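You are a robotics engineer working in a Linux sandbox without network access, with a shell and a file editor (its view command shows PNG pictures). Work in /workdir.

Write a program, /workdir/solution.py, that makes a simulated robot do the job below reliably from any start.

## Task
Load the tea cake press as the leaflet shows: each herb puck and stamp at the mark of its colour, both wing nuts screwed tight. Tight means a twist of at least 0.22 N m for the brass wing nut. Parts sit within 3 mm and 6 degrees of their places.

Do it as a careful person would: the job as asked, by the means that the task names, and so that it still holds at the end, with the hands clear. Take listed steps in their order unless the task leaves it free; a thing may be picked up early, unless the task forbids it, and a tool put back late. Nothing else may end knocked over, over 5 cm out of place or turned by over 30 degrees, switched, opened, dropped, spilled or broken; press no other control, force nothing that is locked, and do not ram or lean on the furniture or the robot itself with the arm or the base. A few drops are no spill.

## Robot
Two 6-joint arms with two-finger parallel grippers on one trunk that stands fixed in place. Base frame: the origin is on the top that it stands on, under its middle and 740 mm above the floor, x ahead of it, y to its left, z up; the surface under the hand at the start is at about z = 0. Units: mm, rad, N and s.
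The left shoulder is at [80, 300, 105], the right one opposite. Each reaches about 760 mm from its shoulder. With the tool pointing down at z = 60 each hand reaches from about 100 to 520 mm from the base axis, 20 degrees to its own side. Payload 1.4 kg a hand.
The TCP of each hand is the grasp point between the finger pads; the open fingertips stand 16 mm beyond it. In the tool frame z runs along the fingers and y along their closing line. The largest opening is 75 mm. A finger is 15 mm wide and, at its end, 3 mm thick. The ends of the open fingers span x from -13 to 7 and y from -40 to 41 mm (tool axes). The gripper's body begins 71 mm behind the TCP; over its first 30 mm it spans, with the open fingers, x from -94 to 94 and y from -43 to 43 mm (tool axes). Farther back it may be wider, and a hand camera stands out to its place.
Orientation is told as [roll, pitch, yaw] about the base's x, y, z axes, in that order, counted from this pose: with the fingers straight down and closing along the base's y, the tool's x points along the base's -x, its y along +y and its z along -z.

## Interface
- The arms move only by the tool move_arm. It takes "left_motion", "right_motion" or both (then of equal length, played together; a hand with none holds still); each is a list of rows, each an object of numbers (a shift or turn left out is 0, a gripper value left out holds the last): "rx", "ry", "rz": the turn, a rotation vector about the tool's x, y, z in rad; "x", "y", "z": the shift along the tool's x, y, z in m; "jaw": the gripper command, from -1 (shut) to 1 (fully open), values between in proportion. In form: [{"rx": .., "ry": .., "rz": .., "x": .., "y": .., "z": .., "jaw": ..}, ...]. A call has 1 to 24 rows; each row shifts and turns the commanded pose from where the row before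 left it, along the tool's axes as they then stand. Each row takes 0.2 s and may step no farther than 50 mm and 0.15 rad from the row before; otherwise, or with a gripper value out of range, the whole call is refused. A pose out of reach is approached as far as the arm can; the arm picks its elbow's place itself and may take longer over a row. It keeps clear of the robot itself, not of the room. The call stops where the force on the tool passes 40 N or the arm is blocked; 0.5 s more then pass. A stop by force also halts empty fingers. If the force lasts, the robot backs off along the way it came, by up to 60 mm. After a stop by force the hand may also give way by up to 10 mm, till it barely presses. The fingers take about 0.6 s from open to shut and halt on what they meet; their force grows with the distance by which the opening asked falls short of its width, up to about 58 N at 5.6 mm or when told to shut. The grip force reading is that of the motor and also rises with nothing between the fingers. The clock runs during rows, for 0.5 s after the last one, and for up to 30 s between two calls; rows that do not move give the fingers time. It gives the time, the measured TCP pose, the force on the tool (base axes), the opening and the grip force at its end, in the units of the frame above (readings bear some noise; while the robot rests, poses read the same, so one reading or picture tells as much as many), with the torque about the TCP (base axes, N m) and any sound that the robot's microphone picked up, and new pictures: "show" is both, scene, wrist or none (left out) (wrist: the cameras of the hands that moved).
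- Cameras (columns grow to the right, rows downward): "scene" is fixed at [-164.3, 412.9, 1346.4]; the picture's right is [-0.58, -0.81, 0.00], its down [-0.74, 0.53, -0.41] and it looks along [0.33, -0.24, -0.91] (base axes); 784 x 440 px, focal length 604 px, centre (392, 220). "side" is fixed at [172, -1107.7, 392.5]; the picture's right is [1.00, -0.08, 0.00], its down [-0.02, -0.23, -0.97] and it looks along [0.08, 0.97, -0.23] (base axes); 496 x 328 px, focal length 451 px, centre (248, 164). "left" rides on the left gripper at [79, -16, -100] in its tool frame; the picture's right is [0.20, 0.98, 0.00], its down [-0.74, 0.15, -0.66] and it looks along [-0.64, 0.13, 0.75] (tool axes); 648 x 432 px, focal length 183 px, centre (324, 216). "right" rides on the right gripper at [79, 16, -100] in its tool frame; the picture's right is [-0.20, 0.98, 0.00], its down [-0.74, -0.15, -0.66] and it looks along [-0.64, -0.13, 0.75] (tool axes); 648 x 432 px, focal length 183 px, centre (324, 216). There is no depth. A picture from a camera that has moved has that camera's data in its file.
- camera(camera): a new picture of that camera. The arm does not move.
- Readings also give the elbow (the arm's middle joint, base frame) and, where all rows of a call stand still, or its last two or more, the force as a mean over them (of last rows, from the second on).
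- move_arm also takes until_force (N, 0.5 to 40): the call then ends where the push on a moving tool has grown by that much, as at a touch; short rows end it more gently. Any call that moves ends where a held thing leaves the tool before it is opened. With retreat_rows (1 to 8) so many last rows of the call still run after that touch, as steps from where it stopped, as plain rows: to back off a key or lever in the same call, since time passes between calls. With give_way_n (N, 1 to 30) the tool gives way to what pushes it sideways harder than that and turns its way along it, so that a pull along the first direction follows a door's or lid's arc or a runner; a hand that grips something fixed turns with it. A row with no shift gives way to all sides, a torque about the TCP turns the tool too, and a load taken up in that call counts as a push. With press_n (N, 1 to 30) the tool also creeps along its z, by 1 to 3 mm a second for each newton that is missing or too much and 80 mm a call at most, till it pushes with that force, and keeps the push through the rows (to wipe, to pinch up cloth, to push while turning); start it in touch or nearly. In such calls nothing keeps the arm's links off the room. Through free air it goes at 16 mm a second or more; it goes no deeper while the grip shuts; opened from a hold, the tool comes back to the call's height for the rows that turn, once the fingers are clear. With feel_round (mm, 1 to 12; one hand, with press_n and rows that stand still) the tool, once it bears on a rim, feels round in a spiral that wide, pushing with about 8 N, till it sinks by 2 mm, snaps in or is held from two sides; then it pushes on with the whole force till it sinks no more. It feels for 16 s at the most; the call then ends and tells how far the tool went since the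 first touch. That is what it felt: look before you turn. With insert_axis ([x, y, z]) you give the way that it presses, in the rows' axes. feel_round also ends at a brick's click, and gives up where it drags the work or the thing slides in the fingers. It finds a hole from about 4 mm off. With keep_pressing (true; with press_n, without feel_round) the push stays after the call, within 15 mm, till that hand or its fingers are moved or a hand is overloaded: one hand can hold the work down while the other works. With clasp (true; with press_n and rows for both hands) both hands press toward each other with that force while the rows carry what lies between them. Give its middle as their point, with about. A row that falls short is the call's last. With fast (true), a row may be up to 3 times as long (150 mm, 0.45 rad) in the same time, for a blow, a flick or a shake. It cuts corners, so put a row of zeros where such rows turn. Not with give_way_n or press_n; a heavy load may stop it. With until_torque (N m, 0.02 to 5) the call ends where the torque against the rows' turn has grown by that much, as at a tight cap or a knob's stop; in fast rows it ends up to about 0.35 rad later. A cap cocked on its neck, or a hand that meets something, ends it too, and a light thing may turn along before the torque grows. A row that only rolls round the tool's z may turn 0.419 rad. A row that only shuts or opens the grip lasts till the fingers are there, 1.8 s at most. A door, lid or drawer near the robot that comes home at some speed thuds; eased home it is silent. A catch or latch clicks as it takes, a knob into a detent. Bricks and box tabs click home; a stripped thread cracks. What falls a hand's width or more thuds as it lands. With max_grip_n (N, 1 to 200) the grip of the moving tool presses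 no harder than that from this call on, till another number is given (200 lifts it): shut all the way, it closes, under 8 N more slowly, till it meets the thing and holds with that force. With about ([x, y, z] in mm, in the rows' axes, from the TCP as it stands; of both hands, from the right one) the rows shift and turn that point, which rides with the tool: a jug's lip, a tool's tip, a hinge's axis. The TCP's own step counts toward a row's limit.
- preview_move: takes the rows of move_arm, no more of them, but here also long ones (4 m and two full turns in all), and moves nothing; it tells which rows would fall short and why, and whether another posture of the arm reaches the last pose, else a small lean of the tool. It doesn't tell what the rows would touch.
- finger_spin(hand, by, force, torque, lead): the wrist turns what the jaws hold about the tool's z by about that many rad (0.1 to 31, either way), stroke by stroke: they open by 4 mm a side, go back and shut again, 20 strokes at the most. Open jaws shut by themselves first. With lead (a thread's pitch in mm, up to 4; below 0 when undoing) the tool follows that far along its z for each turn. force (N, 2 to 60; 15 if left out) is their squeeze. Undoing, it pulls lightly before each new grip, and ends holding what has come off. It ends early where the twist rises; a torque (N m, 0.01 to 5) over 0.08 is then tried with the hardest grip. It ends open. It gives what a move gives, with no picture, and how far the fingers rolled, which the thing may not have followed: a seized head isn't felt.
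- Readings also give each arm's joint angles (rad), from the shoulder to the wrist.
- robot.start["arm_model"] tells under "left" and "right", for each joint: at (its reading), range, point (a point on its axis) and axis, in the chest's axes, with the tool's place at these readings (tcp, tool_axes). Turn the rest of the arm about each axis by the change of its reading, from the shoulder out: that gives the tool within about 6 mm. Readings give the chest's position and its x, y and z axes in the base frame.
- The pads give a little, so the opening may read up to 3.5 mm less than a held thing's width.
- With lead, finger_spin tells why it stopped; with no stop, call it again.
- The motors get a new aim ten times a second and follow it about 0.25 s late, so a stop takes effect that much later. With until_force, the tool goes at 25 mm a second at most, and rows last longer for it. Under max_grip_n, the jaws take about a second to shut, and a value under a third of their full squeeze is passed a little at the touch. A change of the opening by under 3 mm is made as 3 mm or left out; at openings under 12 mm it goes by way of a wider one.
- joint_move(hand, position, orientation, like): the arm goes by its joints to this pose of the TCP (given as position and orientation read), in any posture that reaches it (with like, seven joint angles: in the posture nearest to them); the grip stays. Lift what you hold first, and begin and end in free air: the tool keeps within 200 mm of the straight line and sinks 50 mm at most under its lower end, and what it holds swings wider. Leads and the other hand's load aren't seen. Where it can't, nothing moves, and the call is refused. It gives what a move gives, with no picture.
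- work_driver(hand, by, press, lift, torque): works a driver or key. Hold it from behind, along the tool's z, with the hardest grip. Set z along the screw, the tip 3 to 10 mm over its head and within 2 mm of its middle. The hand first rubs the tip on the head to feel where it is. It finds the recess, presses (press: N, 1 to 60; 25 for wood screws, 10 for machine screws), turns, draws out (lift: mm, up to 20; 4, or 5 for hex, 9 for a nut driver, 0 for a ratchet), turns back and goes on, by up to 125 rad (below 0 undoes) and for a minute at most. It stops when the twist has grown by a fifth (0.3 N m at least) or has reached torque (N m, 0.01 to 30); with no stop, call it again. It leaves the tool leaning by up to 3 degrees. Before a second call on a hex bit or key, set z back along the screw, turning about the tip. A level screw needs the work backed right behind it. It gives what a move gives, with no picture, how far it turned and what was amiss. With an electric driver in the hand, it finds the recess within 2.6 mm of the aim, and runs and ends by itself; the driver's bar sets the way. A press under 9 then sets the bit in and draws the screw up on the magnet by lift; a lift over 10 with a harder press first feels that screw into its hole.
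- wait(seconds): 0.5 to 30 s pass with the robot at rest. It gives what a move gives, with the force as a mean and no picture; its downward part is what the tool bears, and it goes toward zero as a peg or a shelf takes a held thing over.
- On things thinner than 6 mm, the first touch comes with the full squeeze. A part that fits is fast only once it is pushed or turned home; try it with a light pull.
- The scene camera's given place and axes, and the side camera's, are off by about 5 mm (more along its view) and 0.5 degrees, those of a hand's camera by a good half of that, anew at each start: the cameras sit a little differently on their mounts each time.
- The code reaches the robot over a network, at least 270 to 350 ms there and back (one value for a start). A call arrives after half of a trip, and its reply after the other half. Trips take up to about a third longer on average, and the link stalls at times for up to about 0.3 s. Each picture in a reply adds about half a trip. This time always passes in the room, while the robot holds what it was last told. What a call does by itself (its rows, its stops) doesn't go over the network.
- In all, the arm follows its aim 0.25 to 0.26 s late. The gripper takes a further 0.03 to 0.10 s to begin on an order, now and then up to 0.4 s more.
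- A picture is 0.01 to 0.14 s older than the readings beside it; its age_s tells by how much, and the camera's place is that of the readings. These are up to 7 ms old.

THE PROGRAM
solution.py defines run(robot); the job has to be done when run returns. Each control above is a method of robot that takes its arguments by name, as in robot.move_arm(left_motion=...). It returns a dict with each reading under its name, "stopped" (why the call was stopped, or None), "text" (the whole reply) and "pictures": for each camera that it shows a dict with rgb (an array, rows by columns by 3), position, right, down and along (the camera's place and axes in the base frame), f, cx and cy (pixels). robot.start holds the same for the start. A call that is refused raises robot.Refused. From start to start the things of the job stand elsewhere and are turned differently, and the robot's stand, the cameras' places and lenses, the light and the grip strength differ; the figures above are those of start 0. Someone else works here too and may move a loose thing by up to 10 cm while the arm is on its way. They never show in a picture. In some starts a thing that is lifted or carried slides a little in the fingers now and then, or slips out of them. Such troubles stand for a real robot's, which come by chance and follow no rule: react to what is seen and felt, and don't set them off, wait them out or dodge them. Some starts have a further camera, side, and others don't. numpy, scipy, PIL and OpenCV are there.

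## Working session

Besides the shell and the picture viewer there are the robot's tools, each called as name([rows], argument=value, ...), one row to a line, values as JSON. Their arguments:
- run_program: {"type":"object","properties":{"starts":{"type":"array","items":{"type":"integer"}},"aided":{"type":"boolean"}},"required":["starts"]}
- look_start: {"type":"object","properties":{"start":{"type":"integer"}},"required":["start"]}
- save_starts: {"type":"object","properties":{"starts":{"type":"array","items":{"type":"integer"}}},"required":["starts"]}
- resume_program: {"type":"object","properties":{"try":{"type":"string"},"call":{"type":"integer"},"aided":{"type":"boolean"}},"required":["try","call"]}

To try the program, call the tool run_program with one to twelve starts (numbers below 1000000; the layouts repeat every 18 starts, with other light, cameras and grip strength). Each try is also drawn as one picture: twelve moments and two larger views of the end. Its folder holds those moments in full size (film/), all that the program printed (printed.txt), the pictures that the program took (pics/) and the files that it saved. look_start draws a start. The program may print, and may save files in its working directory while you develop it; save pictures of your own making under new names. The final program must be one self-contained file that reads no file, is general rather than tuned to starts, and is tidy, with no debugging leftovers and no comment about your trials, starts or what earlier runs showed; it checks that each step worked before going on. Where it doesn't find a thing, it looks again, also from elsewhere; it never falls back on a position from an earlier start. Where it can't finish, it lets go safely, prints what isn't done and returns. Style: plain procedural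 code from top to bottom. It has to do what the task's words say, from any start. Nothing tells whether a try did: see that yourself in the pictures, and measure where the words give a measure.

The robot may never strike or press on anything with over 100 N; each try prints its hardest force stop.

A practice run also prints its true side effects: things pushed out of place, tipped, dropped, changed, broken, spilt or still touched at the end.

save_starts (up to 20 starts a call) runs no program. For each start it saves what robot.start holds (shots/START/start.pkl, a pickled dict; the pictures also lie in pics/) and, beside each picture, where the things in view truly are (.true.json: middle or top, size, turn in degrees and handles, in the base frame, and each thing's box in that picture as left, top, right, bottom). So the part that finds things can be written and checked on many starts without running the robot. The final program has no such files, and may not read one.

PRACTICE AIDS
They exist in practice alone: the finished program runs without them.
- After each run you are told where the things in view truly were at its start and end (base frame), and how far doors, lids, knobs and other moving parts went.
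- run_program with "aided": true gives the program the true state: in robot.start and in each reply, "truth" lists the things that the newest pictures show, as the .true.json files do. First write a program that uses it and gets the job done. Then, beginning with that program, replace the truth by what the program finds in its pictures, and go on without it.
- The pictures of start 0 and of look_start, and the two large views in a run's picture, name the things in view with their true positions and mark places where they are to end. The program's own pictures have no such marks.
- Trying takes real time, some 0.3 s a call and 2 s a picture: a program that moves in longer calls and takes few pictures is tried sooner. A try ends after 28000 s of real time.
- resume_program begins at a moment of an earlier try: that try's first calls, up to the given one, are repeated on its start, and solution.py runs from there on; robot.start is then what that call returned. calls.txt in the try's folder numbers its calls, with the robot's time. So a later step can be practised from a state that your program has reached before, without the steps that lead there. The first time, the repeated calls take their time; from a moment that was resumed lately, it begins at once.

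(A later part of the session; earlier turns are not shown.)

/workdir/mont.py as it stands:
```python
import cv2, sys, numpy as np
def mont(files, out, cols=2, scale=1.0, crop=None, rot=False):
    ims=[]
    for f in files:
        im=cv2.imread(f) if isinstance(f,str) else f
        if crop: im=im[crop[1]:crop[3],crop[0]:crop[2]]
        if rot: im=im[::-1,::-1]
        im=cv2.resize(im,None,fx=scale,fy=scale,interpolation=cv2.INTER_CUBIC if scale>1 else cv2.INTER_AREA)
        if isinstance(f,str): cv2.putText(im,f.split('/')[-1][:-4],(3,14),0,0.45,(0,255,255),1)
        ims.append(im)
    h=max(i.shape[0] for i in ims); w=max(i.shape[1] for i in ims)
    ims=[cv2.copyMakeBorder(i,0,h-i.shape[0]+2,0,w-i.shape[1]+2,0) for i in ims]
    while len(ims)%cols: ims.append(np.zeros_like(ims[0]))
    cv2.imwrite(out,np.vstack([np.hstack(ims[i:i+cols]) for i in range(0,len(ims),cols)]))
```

View /workdir/v/a.png

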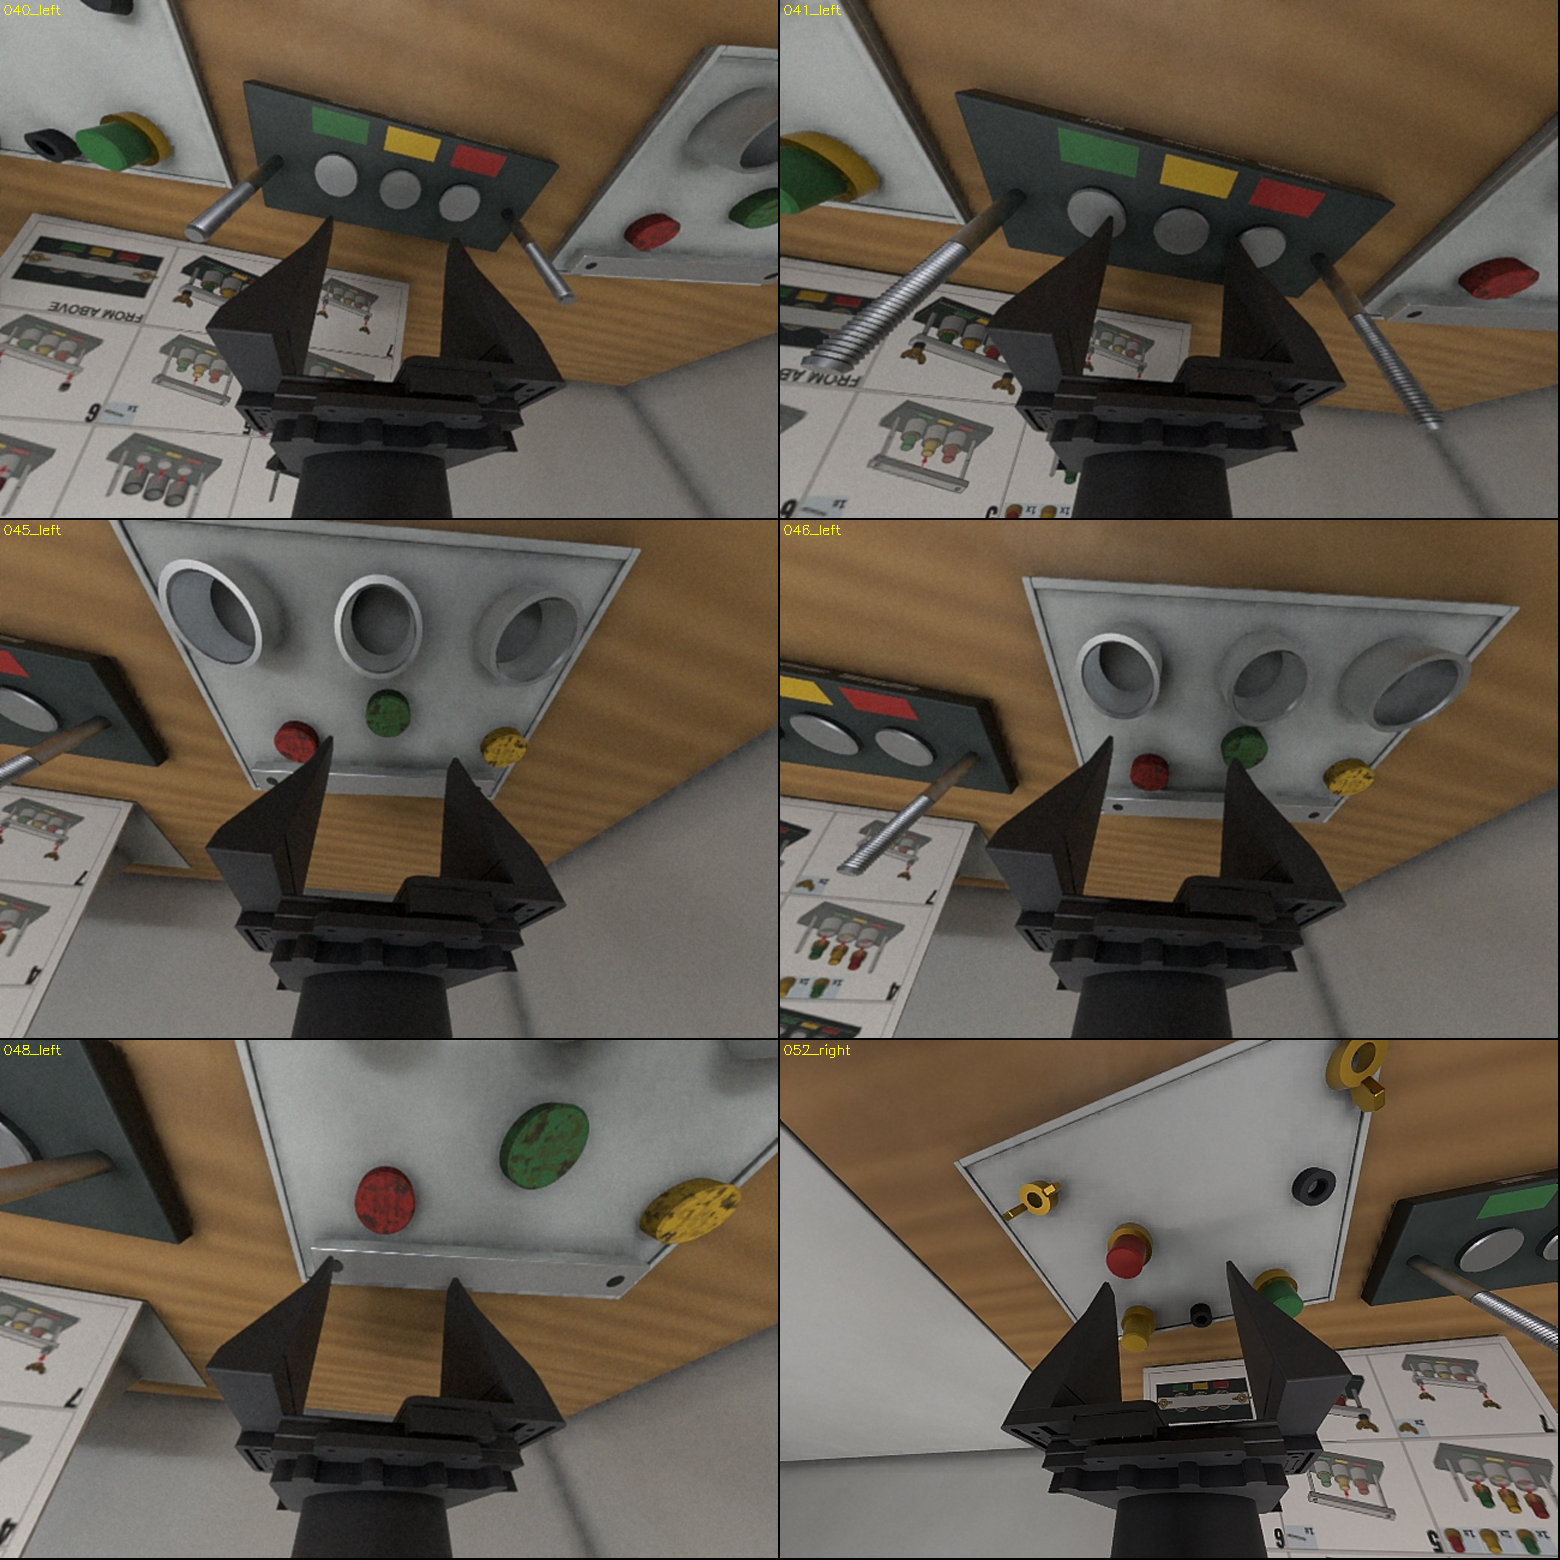

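View /workdir/v/b.png

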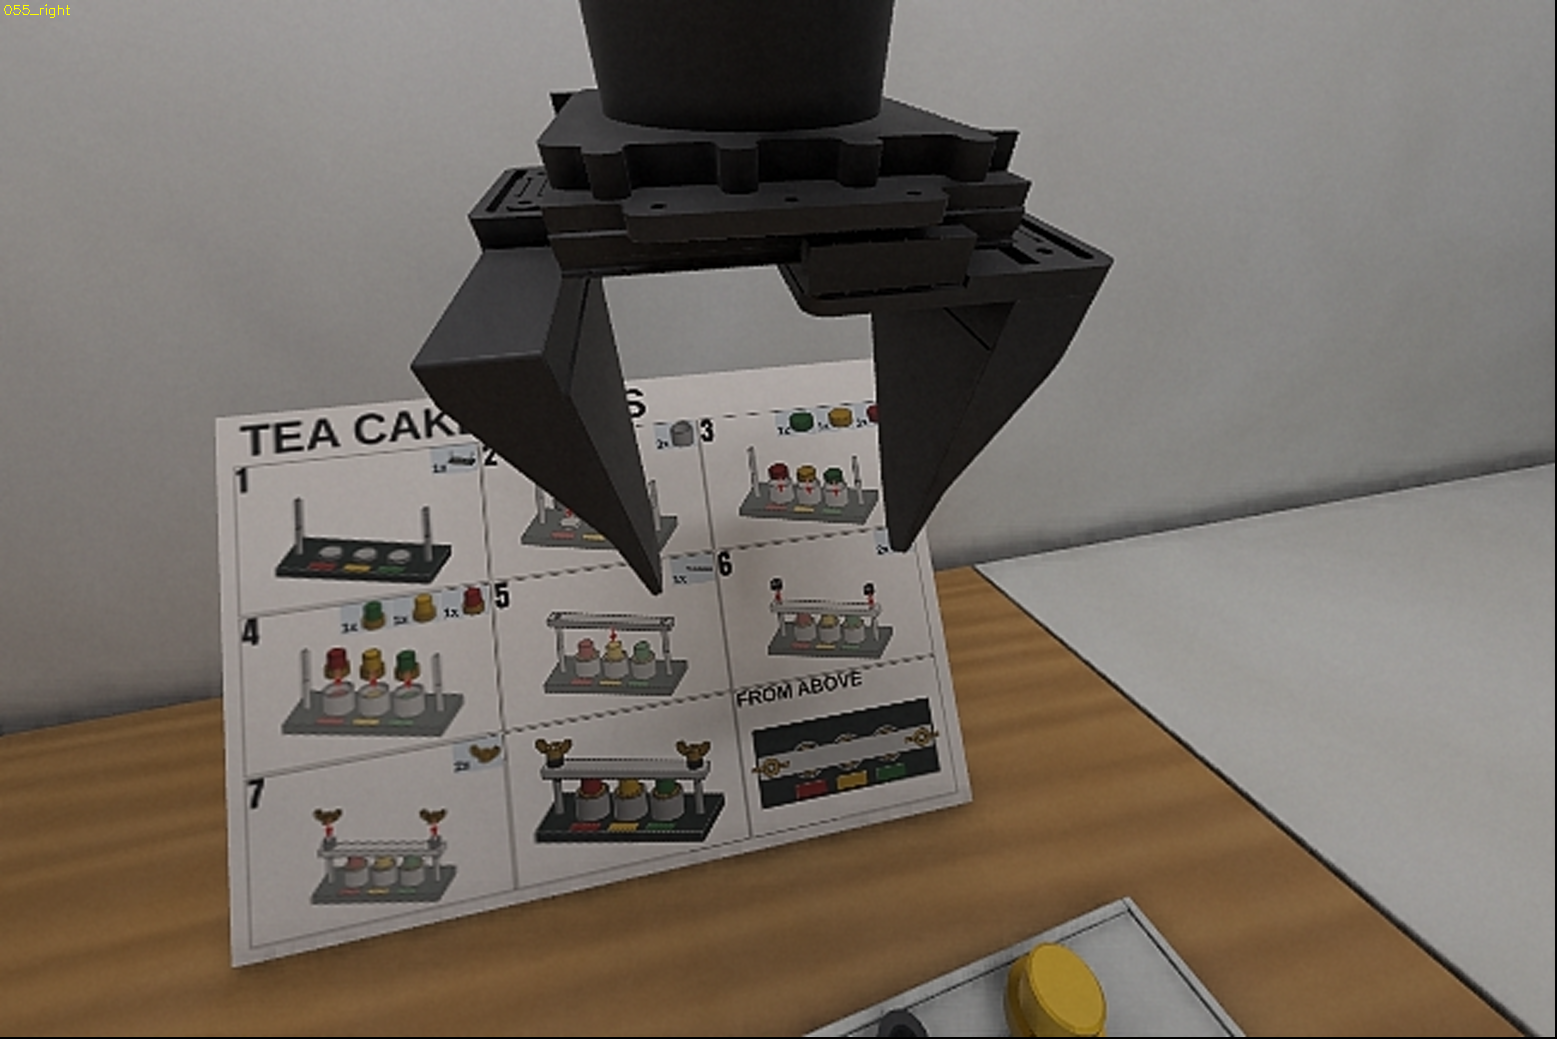

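```bash
cd /workdir; cat > kin.py <<'EOF'
import numpy as np
from scipy.spatial.transform import Rotation as Rot
R0 = np.diag([-1., 1., -1.])
J=[0,1,3,4,5,6]
def rotm(v):
    import cv2
    return cv2.Rodrigues(np.asarray(v,float))[0]
class Arm:
    def __init__(s,start,h):
        m=start['arm_model'][h]
        s.at=np.array(m['at'])[J]; s.rng=np.array(m['range'])[J]
        c=np.array([0,0,105.])
        s.pt=np.array(m['point'])[J]+c; s.ax=np.array(m['axis'])[J]; s.ax/=np.linalg.norm(s.ax,axis=1)[:,None]
        s.tcp=np.array(m['tcp'])+c; u,_,vt=np.linalg.svd(np.array(m['tool_axes']).T); s.R=u@vt
    def fk(s,q,jac=False):
        R=np.eye(3); t=np.zeros(3); P=[];A=[]
        for i in range(6):
            P.append(R@s.pt[i]+t); A.append(R@s.ax[i])
            Ri=rotm(s.ax[i]*(q[i]-s.at[i]))
            t=t+R@(s.pt[i]-Ri@s.pt[i]); R=R@Ri
        p=R@s.tcp+t
        if jac:
            A=np.array(A);P=np.array(P)
            return p,R@s.R,np.vstack([np.cross(A,p-P).T,A.T])
        return p,R@s.R
    def ik(s,p,R,q=None):
        q=s.at.copy() if q is None else q.copy()
        for k in range(60):
            pp,RR,Jm=s.fk(q,True)
            e=np.r_[p-pp,Rot.from_matrix(R@RR.T).as_rotvec()*200]
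            if np.linalg.norm(e)<.05: break
            Jm[3:]*=200
            d=np.linalg.solve(Jm.T@Jm+25*np.eye(6),Jm.T@e)
            q+=d*min(1,.4/np.abs(d).max())
        return q,np.linalg.norm(e)
    def margin(s,p,R):
        q,e=s.ik(p,R)
        if e>.5: return -9
        return np.minimum(q-s.rng[:,0],s.rng[:,1]-q).min()
def down(yaw,pitch=0,roll=0): return Rot.from_euler('xyz',[roll,pitch,yaw]).as_matrix()@R0
EOF
python3 -c "
from kin import *
import pickle
log=pickle.load(open('runs/002_start0/log.pkl','rb'))
A=Arm(log[0],'left')
for r in log[30:42]:
    q=np.array(r['left_joint angles'])[J]
    p,R=A.fk(q); print(q,np.round(p-r['left_position'],1),np.round(Rot.from_matrix(R@R0).as_euler('xyz')-r['left_orientation'],3))
print('max z by radius from joint 1 (left), pitch 0, -0.1, 0.1')
for rad in range(80,600,30):
    o=[]
    for pitch in (0,-.1,.1,-.3):
        zs=[z for z in range(0,330,5) if A.margin(np.array([60+rad,300,z]),down(0,pitch))>0]
        o.append((min(zs),max(zs)) if zs else None)
    print(rad,o)
"
```

```text
[0.002 0.443 1.183 1.518 1.567 0.002] [-0.  -0.1  0. ] [-0.001 -0.001 -0.   ]
[0.003 0.447 1.168 1.527 1.567 0.002] [ 0.  -0.1 -0.3] [-0.001  0.001 -0.001]
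[0.003 0.447 1.168 1.527 1.567 0.002] [ 0.  -0.1 -0.3] [-0.001  0.001  0.001]
[0.199 0.393 1.211 1.527 1.566 0.201] [-0.3 -0.1  0. ] [ 0.    -0.    -0.001]
[0.492 0.435 1.381 1.33  1.571 0.489] [-0.5 -0.  -0.2] [ 0.     0.001 -0.001]
[0.497 0.461 1.588 1.094 1.571 0.494] [-0.2  0.1 -0.3] [ 0.001  0.001 -0.001]
[0.49  0.436 1.173 1.525 1.569 0.494] [-0.   0.3  0.2] [-0.002 -0.003  0.002]
[-0.372  0.154  1.449  1.532  1.58  -0.368] [-0.2  0.3 -0.2] [-0.     0.001  0.001]
[-0.464  0.182  1.801  1.155  1.571 -0.461] [ 0.5 -0.1 -0.2] [ 0.001 -0.001 -0.002]
[-0.283  0.072  1.974  1.1    1.567 -0.29 ] [ 0.1  0.2 -0.1] [ 0.  0. -0.]
[-0.223  0.398  1.628  1.119  1.569 -0.225] [-0.3 -0.5 -0. ] [ 0.001  0.001 -0.   ]
[-0.44   0.18   1.428  1.525  1.574 -0.431] [ 0.  -0.2 -0.1] [-0.001  0.001  0.001]
max z by radius from joint 1 (left), pitch 0, -0.1, 0.1
80 [(0, 135), (0, 145), (0, 130), (0, 165)]
110 [(0, 150), (0, 165), (0, 140), (0, 190)]
140 [(0, 165), (0, 180), (0, 150), (0, 210)]
170 [(0, 170), (0, 190), (0, 155), (0, 225)]
200 [(0, 175), (0, 195), (0, 160), (0, 235)]
230 [(0, 180), (0, 200), (0, 155), (0, 245)]
260 [(0, 175), (0, 200), (0, 150), (0, 245)]
290 [(0, 170), (0, 195), (0, 145), (0, 245)]
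320 [(0, 160), (0, 185), (0, 130), (0, 240)]
350 [(0, 145), (0, 175), (0, 115), (0, 235)]
380 [(0, 125), (0, 160), (0, 90), (0, 220)]
410 [(0, 100), (0, 135), (0, 60), (0, 205)]
440 [(0, 65), (0, 110), (0, 10), (0, 185)]
470 [(0, 5), (0, 65), None, (0, 155)]
500 [None, None, None, (0, 110)]
530 [None, None, None, (0, 50)]
560 [None, None, None, None]
590 [None, None, None, None]
```

```bash
cd /workdir; cat > tr.py <<'EOF'
import json,glob,pickle,numpy as np
def truth(i):
    T={}
    for f in glob.glob(f'shots/{i}/pics/*.true.json'):
        for t in json.load(open(f))['things']:
            T[(t['name'],tuple(t['centre']))]=t
    return list(T.values())
def start(i): return pickle.load(open(f'shots/{i}/start.pkl','rb'))
EOF
python3 -c "
from tr import *
for i in range(18):
    T=truth(i)
    b=[t for t in T if t['name']=='press bed'][0]
    a=np.radians(b['yaw']); u=np.array([np.cos(a),np.sin(a)]); c=np.array(b['centre'][:2])
    L=np.array([60,300]);R=np.array([60,-300])
    s=''
    for k in (-103,-52,0,52,103):
        p=c+k*u
        s+=' | %4.0f,%4.0f L%3.0f R%3.0f'%(*p,np.linalg.norm(p-L),np.linalg.norm(p-R))
    rs=[t for t in T if t['name'].split()[-1] in('stamp','collar','nut')]
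    print(i,s, '| maxR %.0f'%max(np.linalg.norm(np.array(t['centre'][:2])-R) for t in rs), 'minR %.0f'%min(np.linalg.norm(np.array(t['centre'][:2])-R) for t in rs))
"
```

```text
0  |  353, 222 L303 R599 |  353, 171 L320 R555 |  353, 119 L344 R511 |  353,  67 L374 R470 |  353,  16 L408 R431 | maxR 367 minR 187
1  |  414, 165 L379 R584 |  366, 148 L342 R542 |  317, 130 L308 R501 |  268, 112 L280 R462 |  220,  95 L260 R426 | maxR 377 minR 258
2  |  330, 109 L330 R490 |  294, 145 L280 R503 |  257, 182 L230 R521 |  220, 219 L180 R543 |  184, 255 L132 R569 | maxR 383 minR 202
3  |  176, 145 L193 R460 |  227, 143 L229 R473 |  279, 140 L271 R491 |  331, 137 L316 R514 |  382, 135 L362 R541 | maxR 349 minR 176
4  |  313,  80 L336 R457 |  323, 130 L313 R504 |  333, 181 L298 R553 |  343, 232 L291 R603 |  353, 282 L293 R652 | maxR 396 minR 171
5  |  330,  50 L368 R442 |  283,  68 L321 R430 |  234,  87 L275 R424 |  185, 106 L231 R425 |  138, 124 L193 R431 | maxR 310 minR 187
6  |  368, 116 L359 R517 |  320,  99 L329 R476 |  271,  82 L303 R436 |  222,  65 L285 R399 |  174,  48 L276 R367 | maxR 296 minR 147
7  |  213, 170 L201 R494 |  262, 186 L232 R526 |  311, 202 L269 R561 |  360, 218 L311 R599 |  409, 234 L355 R638 | maxR 430 minR 219
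8  |  125, 124 L188 R428 |  171, 102 L227 R417 |  218,  80 L271 R412 |  265,  58 L317 R413 |  311,  36 L364 R420 | maxR 259 minR 136
9  |  341, 135 L326 R518 |  291, 144 L279 R501 |  240, 153 L232 R487 |  189, 162 L189 R480 |  139, 171 L151 R477 | maxR 373 minR 223
10  |  178, 190 L161 R504 |  228, 183 L205 R512 |  280, 177 L252 R525 |  332, 171 L301 R543 |  382, 164 L350 R565 | maxR 398 minR 209
11  |  274, 101 L292 R455 |  223, 102 L256 R434 |  171, 103 L226 R418 |  119, 104 L205 R408 |   68, 105 L195 R405 | maxR 355 minR 90
12  |  401, 240 L346 R639 |  369, 200 L324 R588 |  336, 160 L309 R536 |  303, 120 L303 R485 |  271,  80 L305 R435 | maxR 375 minR 222
13  |  307,  28 L367 R411 |  266,  58 L318 R413 |  224,  89 L267 R422 |  182, 120 L218 R437 |  141, 150 L171 R457 | maxR 314 minR 169
14  |  244,  30 L326 R378 |  240,  81 L283 R421 |  235, 133 L242 R467 |  230, 185 L206 R514 |  226, 236 L178 R561 | maxR 346 minR 149
15  |  186, 109 L229 R428 |  232, 131 L241 R464 |  279, 154 L263 R504 |  326, 177 L293 R546 |  372, 199 L327 R588 | maxR 313 minR 204
16  |  296,  72 L329 R440 |  256, 103 L278 R448 |  215, 135 L226 R462 |  174, 167 L175 R481 |  134, 198 L126 R504 | maxR 314 minR 126
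17  |  141, 161 L161 R468 |  184, 134 L207 R451 |  228, 106 L257 R439 |  272,  78 L307 R434 |  315,  51 L356 R434 | maxR 348 minR 136
```

```bash
cd /workdir; cat > solution.py <<'EOF'
import numpy as np, pickle, os, sys, time
sys.path.insert(0,'/workdir')
from kin import *
def pose(r, h):
    return np.array(r[h+'_position']), Rot.from_euler('xyz', r[h+'_orientation']).as_matrix() @ R0
def rows_to(p0, Ra, p1, Rb, step=40., astep=0.13):
    rv = Rot.from_matrix(Ra.T @ Rb).as_rotvec()
    n = max(1, int(np.ceil(max(np.linalg.norm(p1-p0)/step, np.linalg.norm(rv)/astep))))
    rows = []
    R = Ra
    for i in range(n):
        d = R.T @ (p1-p0)/n/1000
        rows.append(dict(x=d[0], y=d[1], z=d[2], rx=rv[0]/n, ry=rv[1]/n, rz=rv[2]/n))
        R = R @ Rot.from_rotvec(rv/n).as_matrix()
    return rows
def run(robot):
    log = [robot.start]
    def mv(h, rows, **k):
        r = robot.move_arm(**{h+'_motion': rows}, **k)
        log.append(r)
        print(len(log)-1, h, len(rows), r['clock'], r[h+'_position'], r[h+'_orientation'], r[h+'_wrist_force'], r[h+'_finger_gap'], r['stopped'], [l for l in r['text'].split('\n') if 'reach' in l])
        return r
    def go(h, p, yaw, pitch=0, roll=0, **k):
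        p0, Ra = pose(log[-1], h)
        return mv(h, rows_to(p0, Ra, np.array(p, float), down(yaw,pitch,roll)), **k)
    b=[t for t in robot.start['truth'] if t['name']=='press bed'][0]
    c=np.array([*b['centre'][:2],0.])
    az=np.arctan2(c[1]-300,c[0]-60)
    go('left', c*0+log[-1]['left_position']+[-30,0,20], 0)
    for d,yaw,pitch in [((0,0,150),az,-.1),((0,0,150),az+1.2,0),((0,0,150),az-1.2,0),((0,0,150),az,0),((30,0,200),az,-.4),((-40,0,150),az,0),((0,40,150),az+.6,0),((0,-40,150),az-.6,0),((0,0,150),az,-.1)]:
        go('left', c+d, yaw, pitch, show='wrist')
    for d in [(2,0,0),(2,0,0),(2,0,0),(-2,0,0),(-2,0,0),(-2,0,0),(0,2,0),(0,2,0),(0,2,0),(0,-2,0),(0,-2,0),(0,-2,0)]:
        mv('left',[dict(x=d[0]/1000,y=d[1]/1000,z=d[2]/1000)],show='wrist')
    # gripper as seen by the other hand
    go('left', [220,80,165], -0.9)
    go('right', [230,-110,200], np.pi/2, -0.5, show='wrist')
    for yaw in (0,-np.pi/2):
        go('left', [220,80,165], yaw)
        for jaw in (1,0,-1):
            mv('left',[dict(jaw=jaw)],show='wrist')
            log.append(robot.camera(camera='right'))
    print(log[-1].keys())
    pickle.dump(log, open('log.pkl', 'wb'))
EOF
```

```text
(no output)
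```

run_program(starts=[4,15], aided=true)

```text
start 4: the program crashed; ended at 53 s after 31 calls; force stops 0; side effects: none; picture: runs/003_start4/film.png
truly, at the start (base frame, mm): press bed middle [333.0, 181.0, 59.0], turned 79.0 degrees; mould ring middle [243.0, 550.0, 25.0], turned -74.0 degrees; hawthorn puck middle [357.0, 410.0, 16.0], turned -74.0 degrees; red stamp middle [346.0, -130.0, 27.0], turned -178.0 degrees; mould ring middle [267.0, 486.0, 25.0], turned -173.0 degrees; chrysanthemum puck middle [320.0, 544.0, 16.0], turned 98.0 degrees; yellow stamp middle [325.0, -227.0, 27.0], turned -31.0 degrees; mould ring middle [289.0, 390.0, 25.0], turned -74.0 degrees; mint puck middle [338.0, 480.0, 16.0], turned 72.0 degrees; green stamp middle [374.0, -58.0, 27.0], turned 7.0 degrees; press beam middle [393.0, 507.0, 15.0], turned -74.0 degrees; black collar middle [262.0, -127.0, 15.0], turned -91.0 degrees; black collar middle [274.0, -184.0, 15.0], turned -37.0 degrees; brass wing nut middle [282.0, -62.0, 20.0], turned -160.0 degrees; brass wing nut middle [226.0, -259.0, 20.0], turned 120.0 degrees; mould board middle [323.0, 487.0, 6.0], turned -74.0 degrees
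truly, at the end (base frame, mm): press bed middle [333.0, 181.0, 59.0], turned 79.0 degrees; mould ring middle [243.0, 550.0, 25.0], turned -74.0 degrees; hawthorn puck middle [357.0, 410.0, 16.0], turned -74.0 degrees; red stamp middle [346.0, -130.0, 27.0], turned -178.0 degrees; mould ring middle [267.0, 486.0, 25.0], turned -173.0 degrees; chrysanthemum puck middle [320.0, 544.0, 16.0], turned 98.0 degrees; yellow stamp middle [325.0, -227.0, 27.0], turned -31.0 degrees; mould ring middle [289.0, 390.0, 25.0], turned -74.0 degrees; mint puck middle [338.0, 480.0, 16.0], turned 72.0 degrees; green stamp middle [374.0, -58.0, 27.0], turned 7.0 degrees; press beam middle [393.0, 507.0, 15.0], turned -74.0 degrees; black collar middle [262.0, -127.0, 15.0], turned -91.0 degrees; black collar middle [274.0, -184.0, 15.0], turned -37.0 degrees; brass wing nut middle [282.0, -62.0, 20.0], turned -160.0 degrees; brass wing nut middle [226.0, -259.0, 20.0], turned 120.0 degrees; stamp board middle [301.0, -155.0, 6.0], turned -91.0 degrees
2, 0.185] [-2.5, 0.7, -1.3] 75.2 None []
9 left 10 22.8 [334.8, 141.0, 148.7] [-0.002, 0.0, -1.005] [2.8, -1.3, 1.2] 75.2 None []
10 left 5 24.8 [332.4, 181.1, 151.2] [0.0, -0.094, -0.417] [3.8, -1.2, 1.5] 75.2 None []
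11 left 1 26.0 [331.8, 182.0, 150.9] [0.0, -0.094, -0.415] [1.2, -0.7, 1.4] 75.2 None []
12 left 1 27.2 [329.0, 183.2, 150.9] [0.0, -0.093, -0.415] [3.5, -0.8, 1.3] 75.2 None []
13 left 1 28.4 [326.7, 184.0, 150.3] [0.0, -0.094, -0.417] [3.0, -1.3, 1.4] 75.2 None []
14 left 1 29.6 [328.6, 183.2, 150.4] [0.0, -0.094, -0.417] [-2.8, 0.7, -0.4] 75.2 None []
15 left 1 30.8 [331.1, 181.7, 151.4] [0.001, -0.098, -0.417] [-1.8, 1.1, -2.2] 75.2 None []
16 left 1 32.0 [333.3, 180.9, 151.6] [0.0, -0.099, -0.417] [-2.5, 1.1, -1.5] 75.2 None []
17 left 1 33.3 [334.3, 182.5, 150.8] [0.002, -0.097, -0.414] [-0.3, -0.3, 0.5] 75.2 None []
18 left 1 34.5 [334.7, 184.4, 150.4] [0.002, -0.096, -0.414] [0.0, -0.8, 1.0] 75.2 None []
19 left 1 35.7 [335.4, 185.9, 150.5] [0.002, -0.096, -0.414] [1.1, -1.2, 0.2] 75.2 None []
20 left 1 36.9 [335.0, 184.9, 150.4] [0.002, -0.096, -0.415] [0.5, 0.3, -0.7] 75.2 None []
21 left 1 38.1 [333.8, 183.0, 150.4] [0.002, -0.096, -0.417] [-2.6, 1.0, -1.5] 75.2 None []
22 left 1 39.3 [332.6, 181.8, 150.3] [0.0, -0.096, -0.417] [1.6, 0.3, 0.9] 75.2 None []
23 left 4 41.1 [224.8, 79.4, 164.7] [-0.002, -0.004, -0.895] [-1.5, 2.5, -1.9] 75.2 None []
24 right 13 44.6 [229.1, -109.2, 200.2] [0.005, -0.494, 1.56] [0.8, -1.0, -2.2] 75.2 None []
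25 left 7 47.0 [217.2, 79.5, 165.1] [0.007, 0.005, -0.002] [0.8, -0.7, 0.7] 75.2 None []
26 left 1 48.0 [217.4, 79.5, 165.0] [0.005, 0.005, -0.002] [0.1, -1.4, 0.9] 75.2 None []
28 left 1 49.9 [217.4, 79.5, 165.0] [0.005, 0.007, -0.002] [-0.1, -0.1, 0.3] 38.0 None []
30 left 1 51.8 [217.8, 79.4, 165.6] [0.005, 0.005, -0.002] [-0.4, 0.6, -0.7] 0.0 None []
Traceback (most recent call last):
  File "solution.py", line 38, in run
    go('left', [220,80,165], yaw)
    ~~^^^^^^^^^^^^^^^^^^^^^^^^^^^
  File "solution.py", line 24, in go
    p0, Ra = pose(log[-1], h)
             ~~~~^^^^^^^^^^^^
  File "solution.py", line 5, in pose
    return np.array(r[h+'_position']), Rot.from_euler('xyz', r[h+'_orientation']).as_matrix() @ R0
                    ~^^^^^^^^^^^^^^^
KeyError: 'left_position'

start 15: the program crashed; ended at 54 s after 31 calls; force stops 0; side effects: none; picture: runs/003_start15/film.png
truly, at the start (base frame, mm): press bed middle [279.0, 154.0, 59.0], turned 26.0 degrees; mould ring middle [234.0, 530.0, 25.0], turned -59.0 degrees; hawthorn puck middle [296.0, 335.0, 16.0], turned -85.0 degrees; red stamp middle [315.0, -167.0, 27.0], turned -153.0 degrees; mould ring middle [234.0, 422.0, 25.0], turned -89.0 degrees; chrysanthemum puck middle [302.0, 491.0, 16.0], turned -176.0 degrees; yellow stamp middle [362.0, -216.0, 27.0], turned -79.0 degrees; mould ring middle [233.0, 364.0, 25.0], turned 3.0 degrees; mint puck middle [305.0, 424.0, 16.0], turned -89.0 degrees; green stamp middle [295.0, -108.0, 27.0], turned -36.0 degrees; press beam middle [367.0, 425.0, 15.0], turned -89.0 degrees; black collar middle [298.0, -217.0, 15.0], turned 99.0 degrees; black collar middle [213.0, -149.0, 15.0], turned -23.0 degrees; brass wing nut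 middle [241.0, -66.0, 20.0], turned -169.0 degrees; brass wing nut middle [254.0, -238.0, 20.0], turned 127.0 degrees; mould board middle [294.0, 424.0, 6.0], turned -89.0 degrees
truly, at the end (base frame, mm): press bed middle [279.0, 154.0, 59.0], turned 26.0 degrees; mould ring middle [234.0, 530.0, 25.0], turned -59.0 degrees; hawthorn puck middle [296.0, 335.0, 16.0], turned -85.0 degrees; red stamp middle [315.0, -167.0, 27.0], turned -153.0 degrees; mould ring middle [234.0, 422.0, 25.0], turned -89.0 degrees; chrysanthemum puck middle [302.0, 491.0, 16.0], turned -176.0 degrees; yellow stamp middle [362.0, -216.0, 27.0], turned -79.0 degrees; mould ring middle [233.0, 364.0, 25.0], turned 3.0 degrees; mint puck middle [305.0, 424.0, 16.0], turned -89.0 degrees; green stamp middle [295.0, -108.0, 27.0], turned -36.0 degrees; press beam middle [367.0, 425.0, 15.0], turned -89.0 degrees; black collar middle [298.0, -217.0, 15.0], turned 99.0 degrees; black collar middle [213.0, -149.0, 15.0], turned -23.0 degrees; brass wing nut middle [241.0, -66.0, 20.0], turned -169.0 degrees; brass wing nut middle [254.0, -238.0, 20.0], turned 127.0 degrees; stamp board middle [297.0, -147.0, 6.0], turned -79.0 degrees
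7] [0.005, 0.0, 0.009] [1.6, 0.8, 0.0] 74.9 None []
9 left 10 22.9 [278.7, 113.3, 150.1] [-0.003, -0.004, -1.182] [-1.4, 1.7, -0.6] 74.9 None []
10 left 5 25.0 [278.6, 154.8, 149.8] [0.0, -0.091, -0.595] [2.6, -1.2, 1.7] 74.9 None []
11 left 1 26.2 [277.5, 155.8, 149.3] [0.0, -0.089, -0.595] [1.8, -1.3, 0.9] 74.9 None []
12 left 1 27.5 [275.3, 157.1, 149.3] [0.0, -0.089, -0.595] [1.6, -1.1, 1.7] 74.9 None []
13 left 1 28.7 [274.2, 157.9, 149.3] [0.0, -0.089, -0.595] [2.1, -1.1, 1.9] 74.9 None []
14 left 1 29.9 [275.8, 156.8, 150.1] [0.0, -0.092, -0.593] [-2.2, 1.0, -1.2] 74.9 None []
15 left 1 31.2 [277.3, 156.4, 149.8] [0.0, -0.092, -0.593] [-1.0, 0.3, -1.2] 74.9 None []
16 left 1 32.5 [278.5, 154.9, 150.1] [0.0, -0.092, -0.593] [-0.9, 0.3, -0.9] 74.9 None []
17 left 1 33.9 [279.8, 155.9, 150.1] [0.0, -0.093, -0.59] [0.1, -1.5, -0.1] 74.9 None []
18 left 1 35.3 [280.8, 157.3, 150.1] [0.0, -0.093, -0.59] [-1.3, 0.2, 0.3] 74.9 None []
19 left 1 36.6 [282.5, 159.0, 150.1] [0.002, -0.095, -0.59] [-1.0, 0.7, -1.2] 74.9 None []
20 left 1 38.0 [281.8, 158.1, 150.3] [0.002, -0.094, -0.593] [1.5, -1.2, 0.3] 74.9 None []
21 left 1 39.3 [280.8, 156.7, 150.2] [0.002, -0.092, -0.593] [1.6, 0.1, -0.2] 74.9 None []
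22 left 1 40.5 [279.5, 154.4, 150.3] [0.0, -0.094, -0.594] [-1.1, 0.9, 0.0] 74.9 None []
23 left 3 42.1 [219.9, 79.3, 164.7] [0.0, -0.007, -0.895] [-2.3, 3.3, -2.2] 74.9 None []
24 right 13 45.7 [229.8, -111.4, 200.0] [0.002, -0.496, 1.567] [1.5, 1.2, 2.5] 74.9 None []
25 left 7 48.1 [220.1, 80.6, 164.5] [0.007, 0.003, -0.002] [2.1, -2.2, 1.5] 74.9 None []
26 left 1 49.1 [220.0, 80.7, 164.4] [0.007, 0.003, -0.003] [1.7, -0.6, 0.3] 74.9 None []
28 left 1 51.1 [219.9, 80.8, 164.4] [0.007, 0.003, -0.003] [0.3, -0.4, 1.1] 37.9 None []
30 left 1 53.2 [219.9, 80.8, 164.3] [0.007, 0.003, -0.003] [1.0, 0.3, 0.5] 0.0 None []
Traceback (most recent call last):
  File "solution.py", line 38, in run
    go('left', [220,80,165], yaw)
    ~~^^^^^^^^^^^^^^^^^^^^^^^^^^^
  File "solution.py", line 24, in go
    p0, Ra = pose(log[-1], h)
             ~~~~^^^^^^^^^^^^
  File "solution.py", line 5, in pose
    return np.array(r[h+'_position']), Rot.from_euler('xyz', r[h+'_orientation']).as_matrix() @ R0
                    ~^^^^^^^^^^^^^^^
KeyError: 'left_position'
```

```bash
cd /workdir; ls runs/003_start4/pics | grep png | tr '\n' ' '; python3 -c "
from mont import *
import glob
P=sorted(glob.glob('runs/003_start4/pics/*right.png'))
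mont(P[1:5],'v/a.png',2,2.0,crop=(130,0,520,260),rot=True)
"
```

```text
000_left.png 000_right.png 000_scene.png 000_side.png 002_left.png 003_left.png 005_left.png 006_left.png 008_left.png 009_left.png 010_left.png 012_left.png 013_left.png 015_left.png 016_left.png 017_left.png 018_left.png 019_left.png 021_left.png 022_left.png 023_left.png 024_left.png 025_left.png 027_left.png 028_left.png 030_right.png 033_left.png 034_right.png 035_left.png 037_right.png 038_left.png 039_right.png 
```

View /workdir/v/a.png

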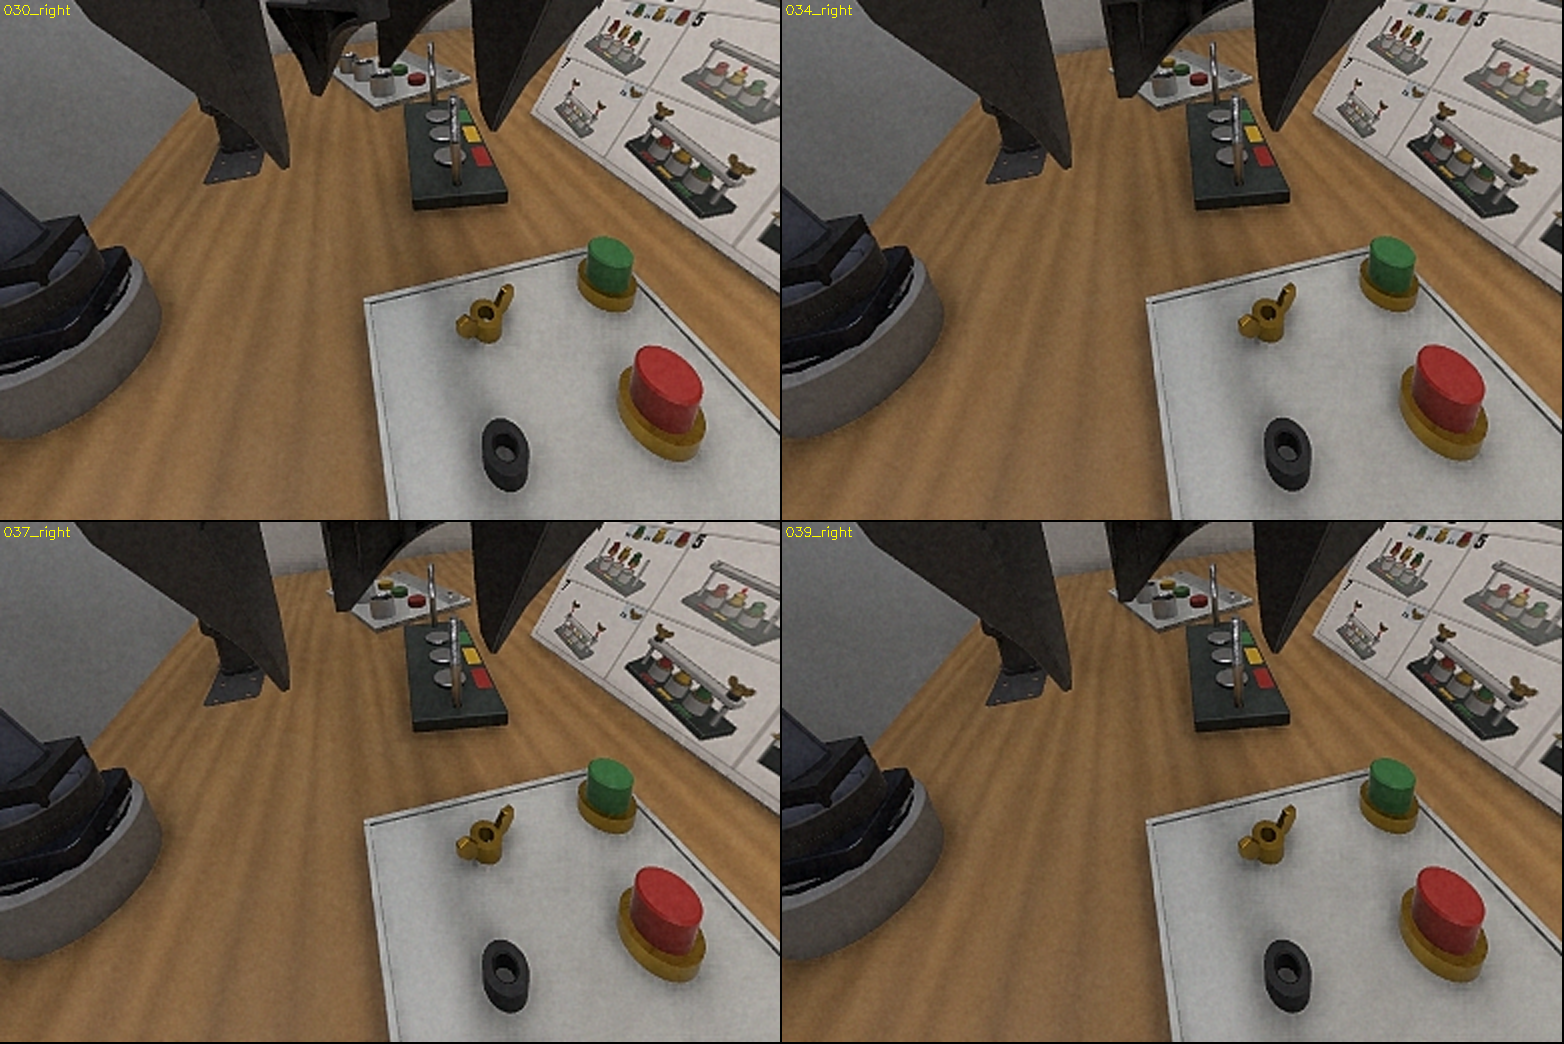

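```bash
cd /workdir; cat > io_.py <<'EOF'
import cv2, json, numpy as np
def load(path):
    d=json.load(open(path[:-4]+'.json'))
    d={k:(np.array(v) if isinstance(v,list) else v) for k,v in d.items()}
    d['rgb']=cv2.imread(path)[:,:,::-1].copy()
    return d
def camT(p):
    R=np.array([p['right'],p['down'],p['along']]).T
    u,_,vt=np.linalg.svd(R); T=np.eye(4); T[:3,:3]=u@vt; T[:3,3]=p['position']; return T
def proj(p,T,X):
    Y=(X-T[:3,3])@T[:3,:3]
    return Y[...,:2]/Y[...,2:]*p['f']+[p['cx'],p['cy']]
def planar(x,y,z,yaw):
    T=np.eye(4);c,s=np.cos(yaw),np.sin(yaw);T[:2,:2]=[[c,-s],[s,c]];T[:3,3]=x,y,z;return T
def ap(T,X): return np.asarray(X,float)@T[:3,:3].T+T[:3,3]
EOF
python3 -c "
from mont import *
from io_ import *
import glob
ims=[]
for run,B in (('003_start4',planar(333,181,0,np.radians(79))),('003_start15',planar(279,154,0,np.radians(26)))):
  for f in sorted(glob.glob(f'runs/{run}/pics/*left.png'))[1:4]:
    p=load(f); im=p['rgb'][:,:,::-1].copy()
    uv=proj(p,camT(p),ap(B,[[120,48,12],[120,-48,12],[-120,-48,12],[-120,48,12]]))
    cv2.polylines(im,[np.int32(uv)],True,(0,255,255))
    ims.append(im[:300])
mont([ims[i] for i in (0,3,1,4,2,5)],'v/a.png',2,1.0)
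"
```

```text
(no output)
```

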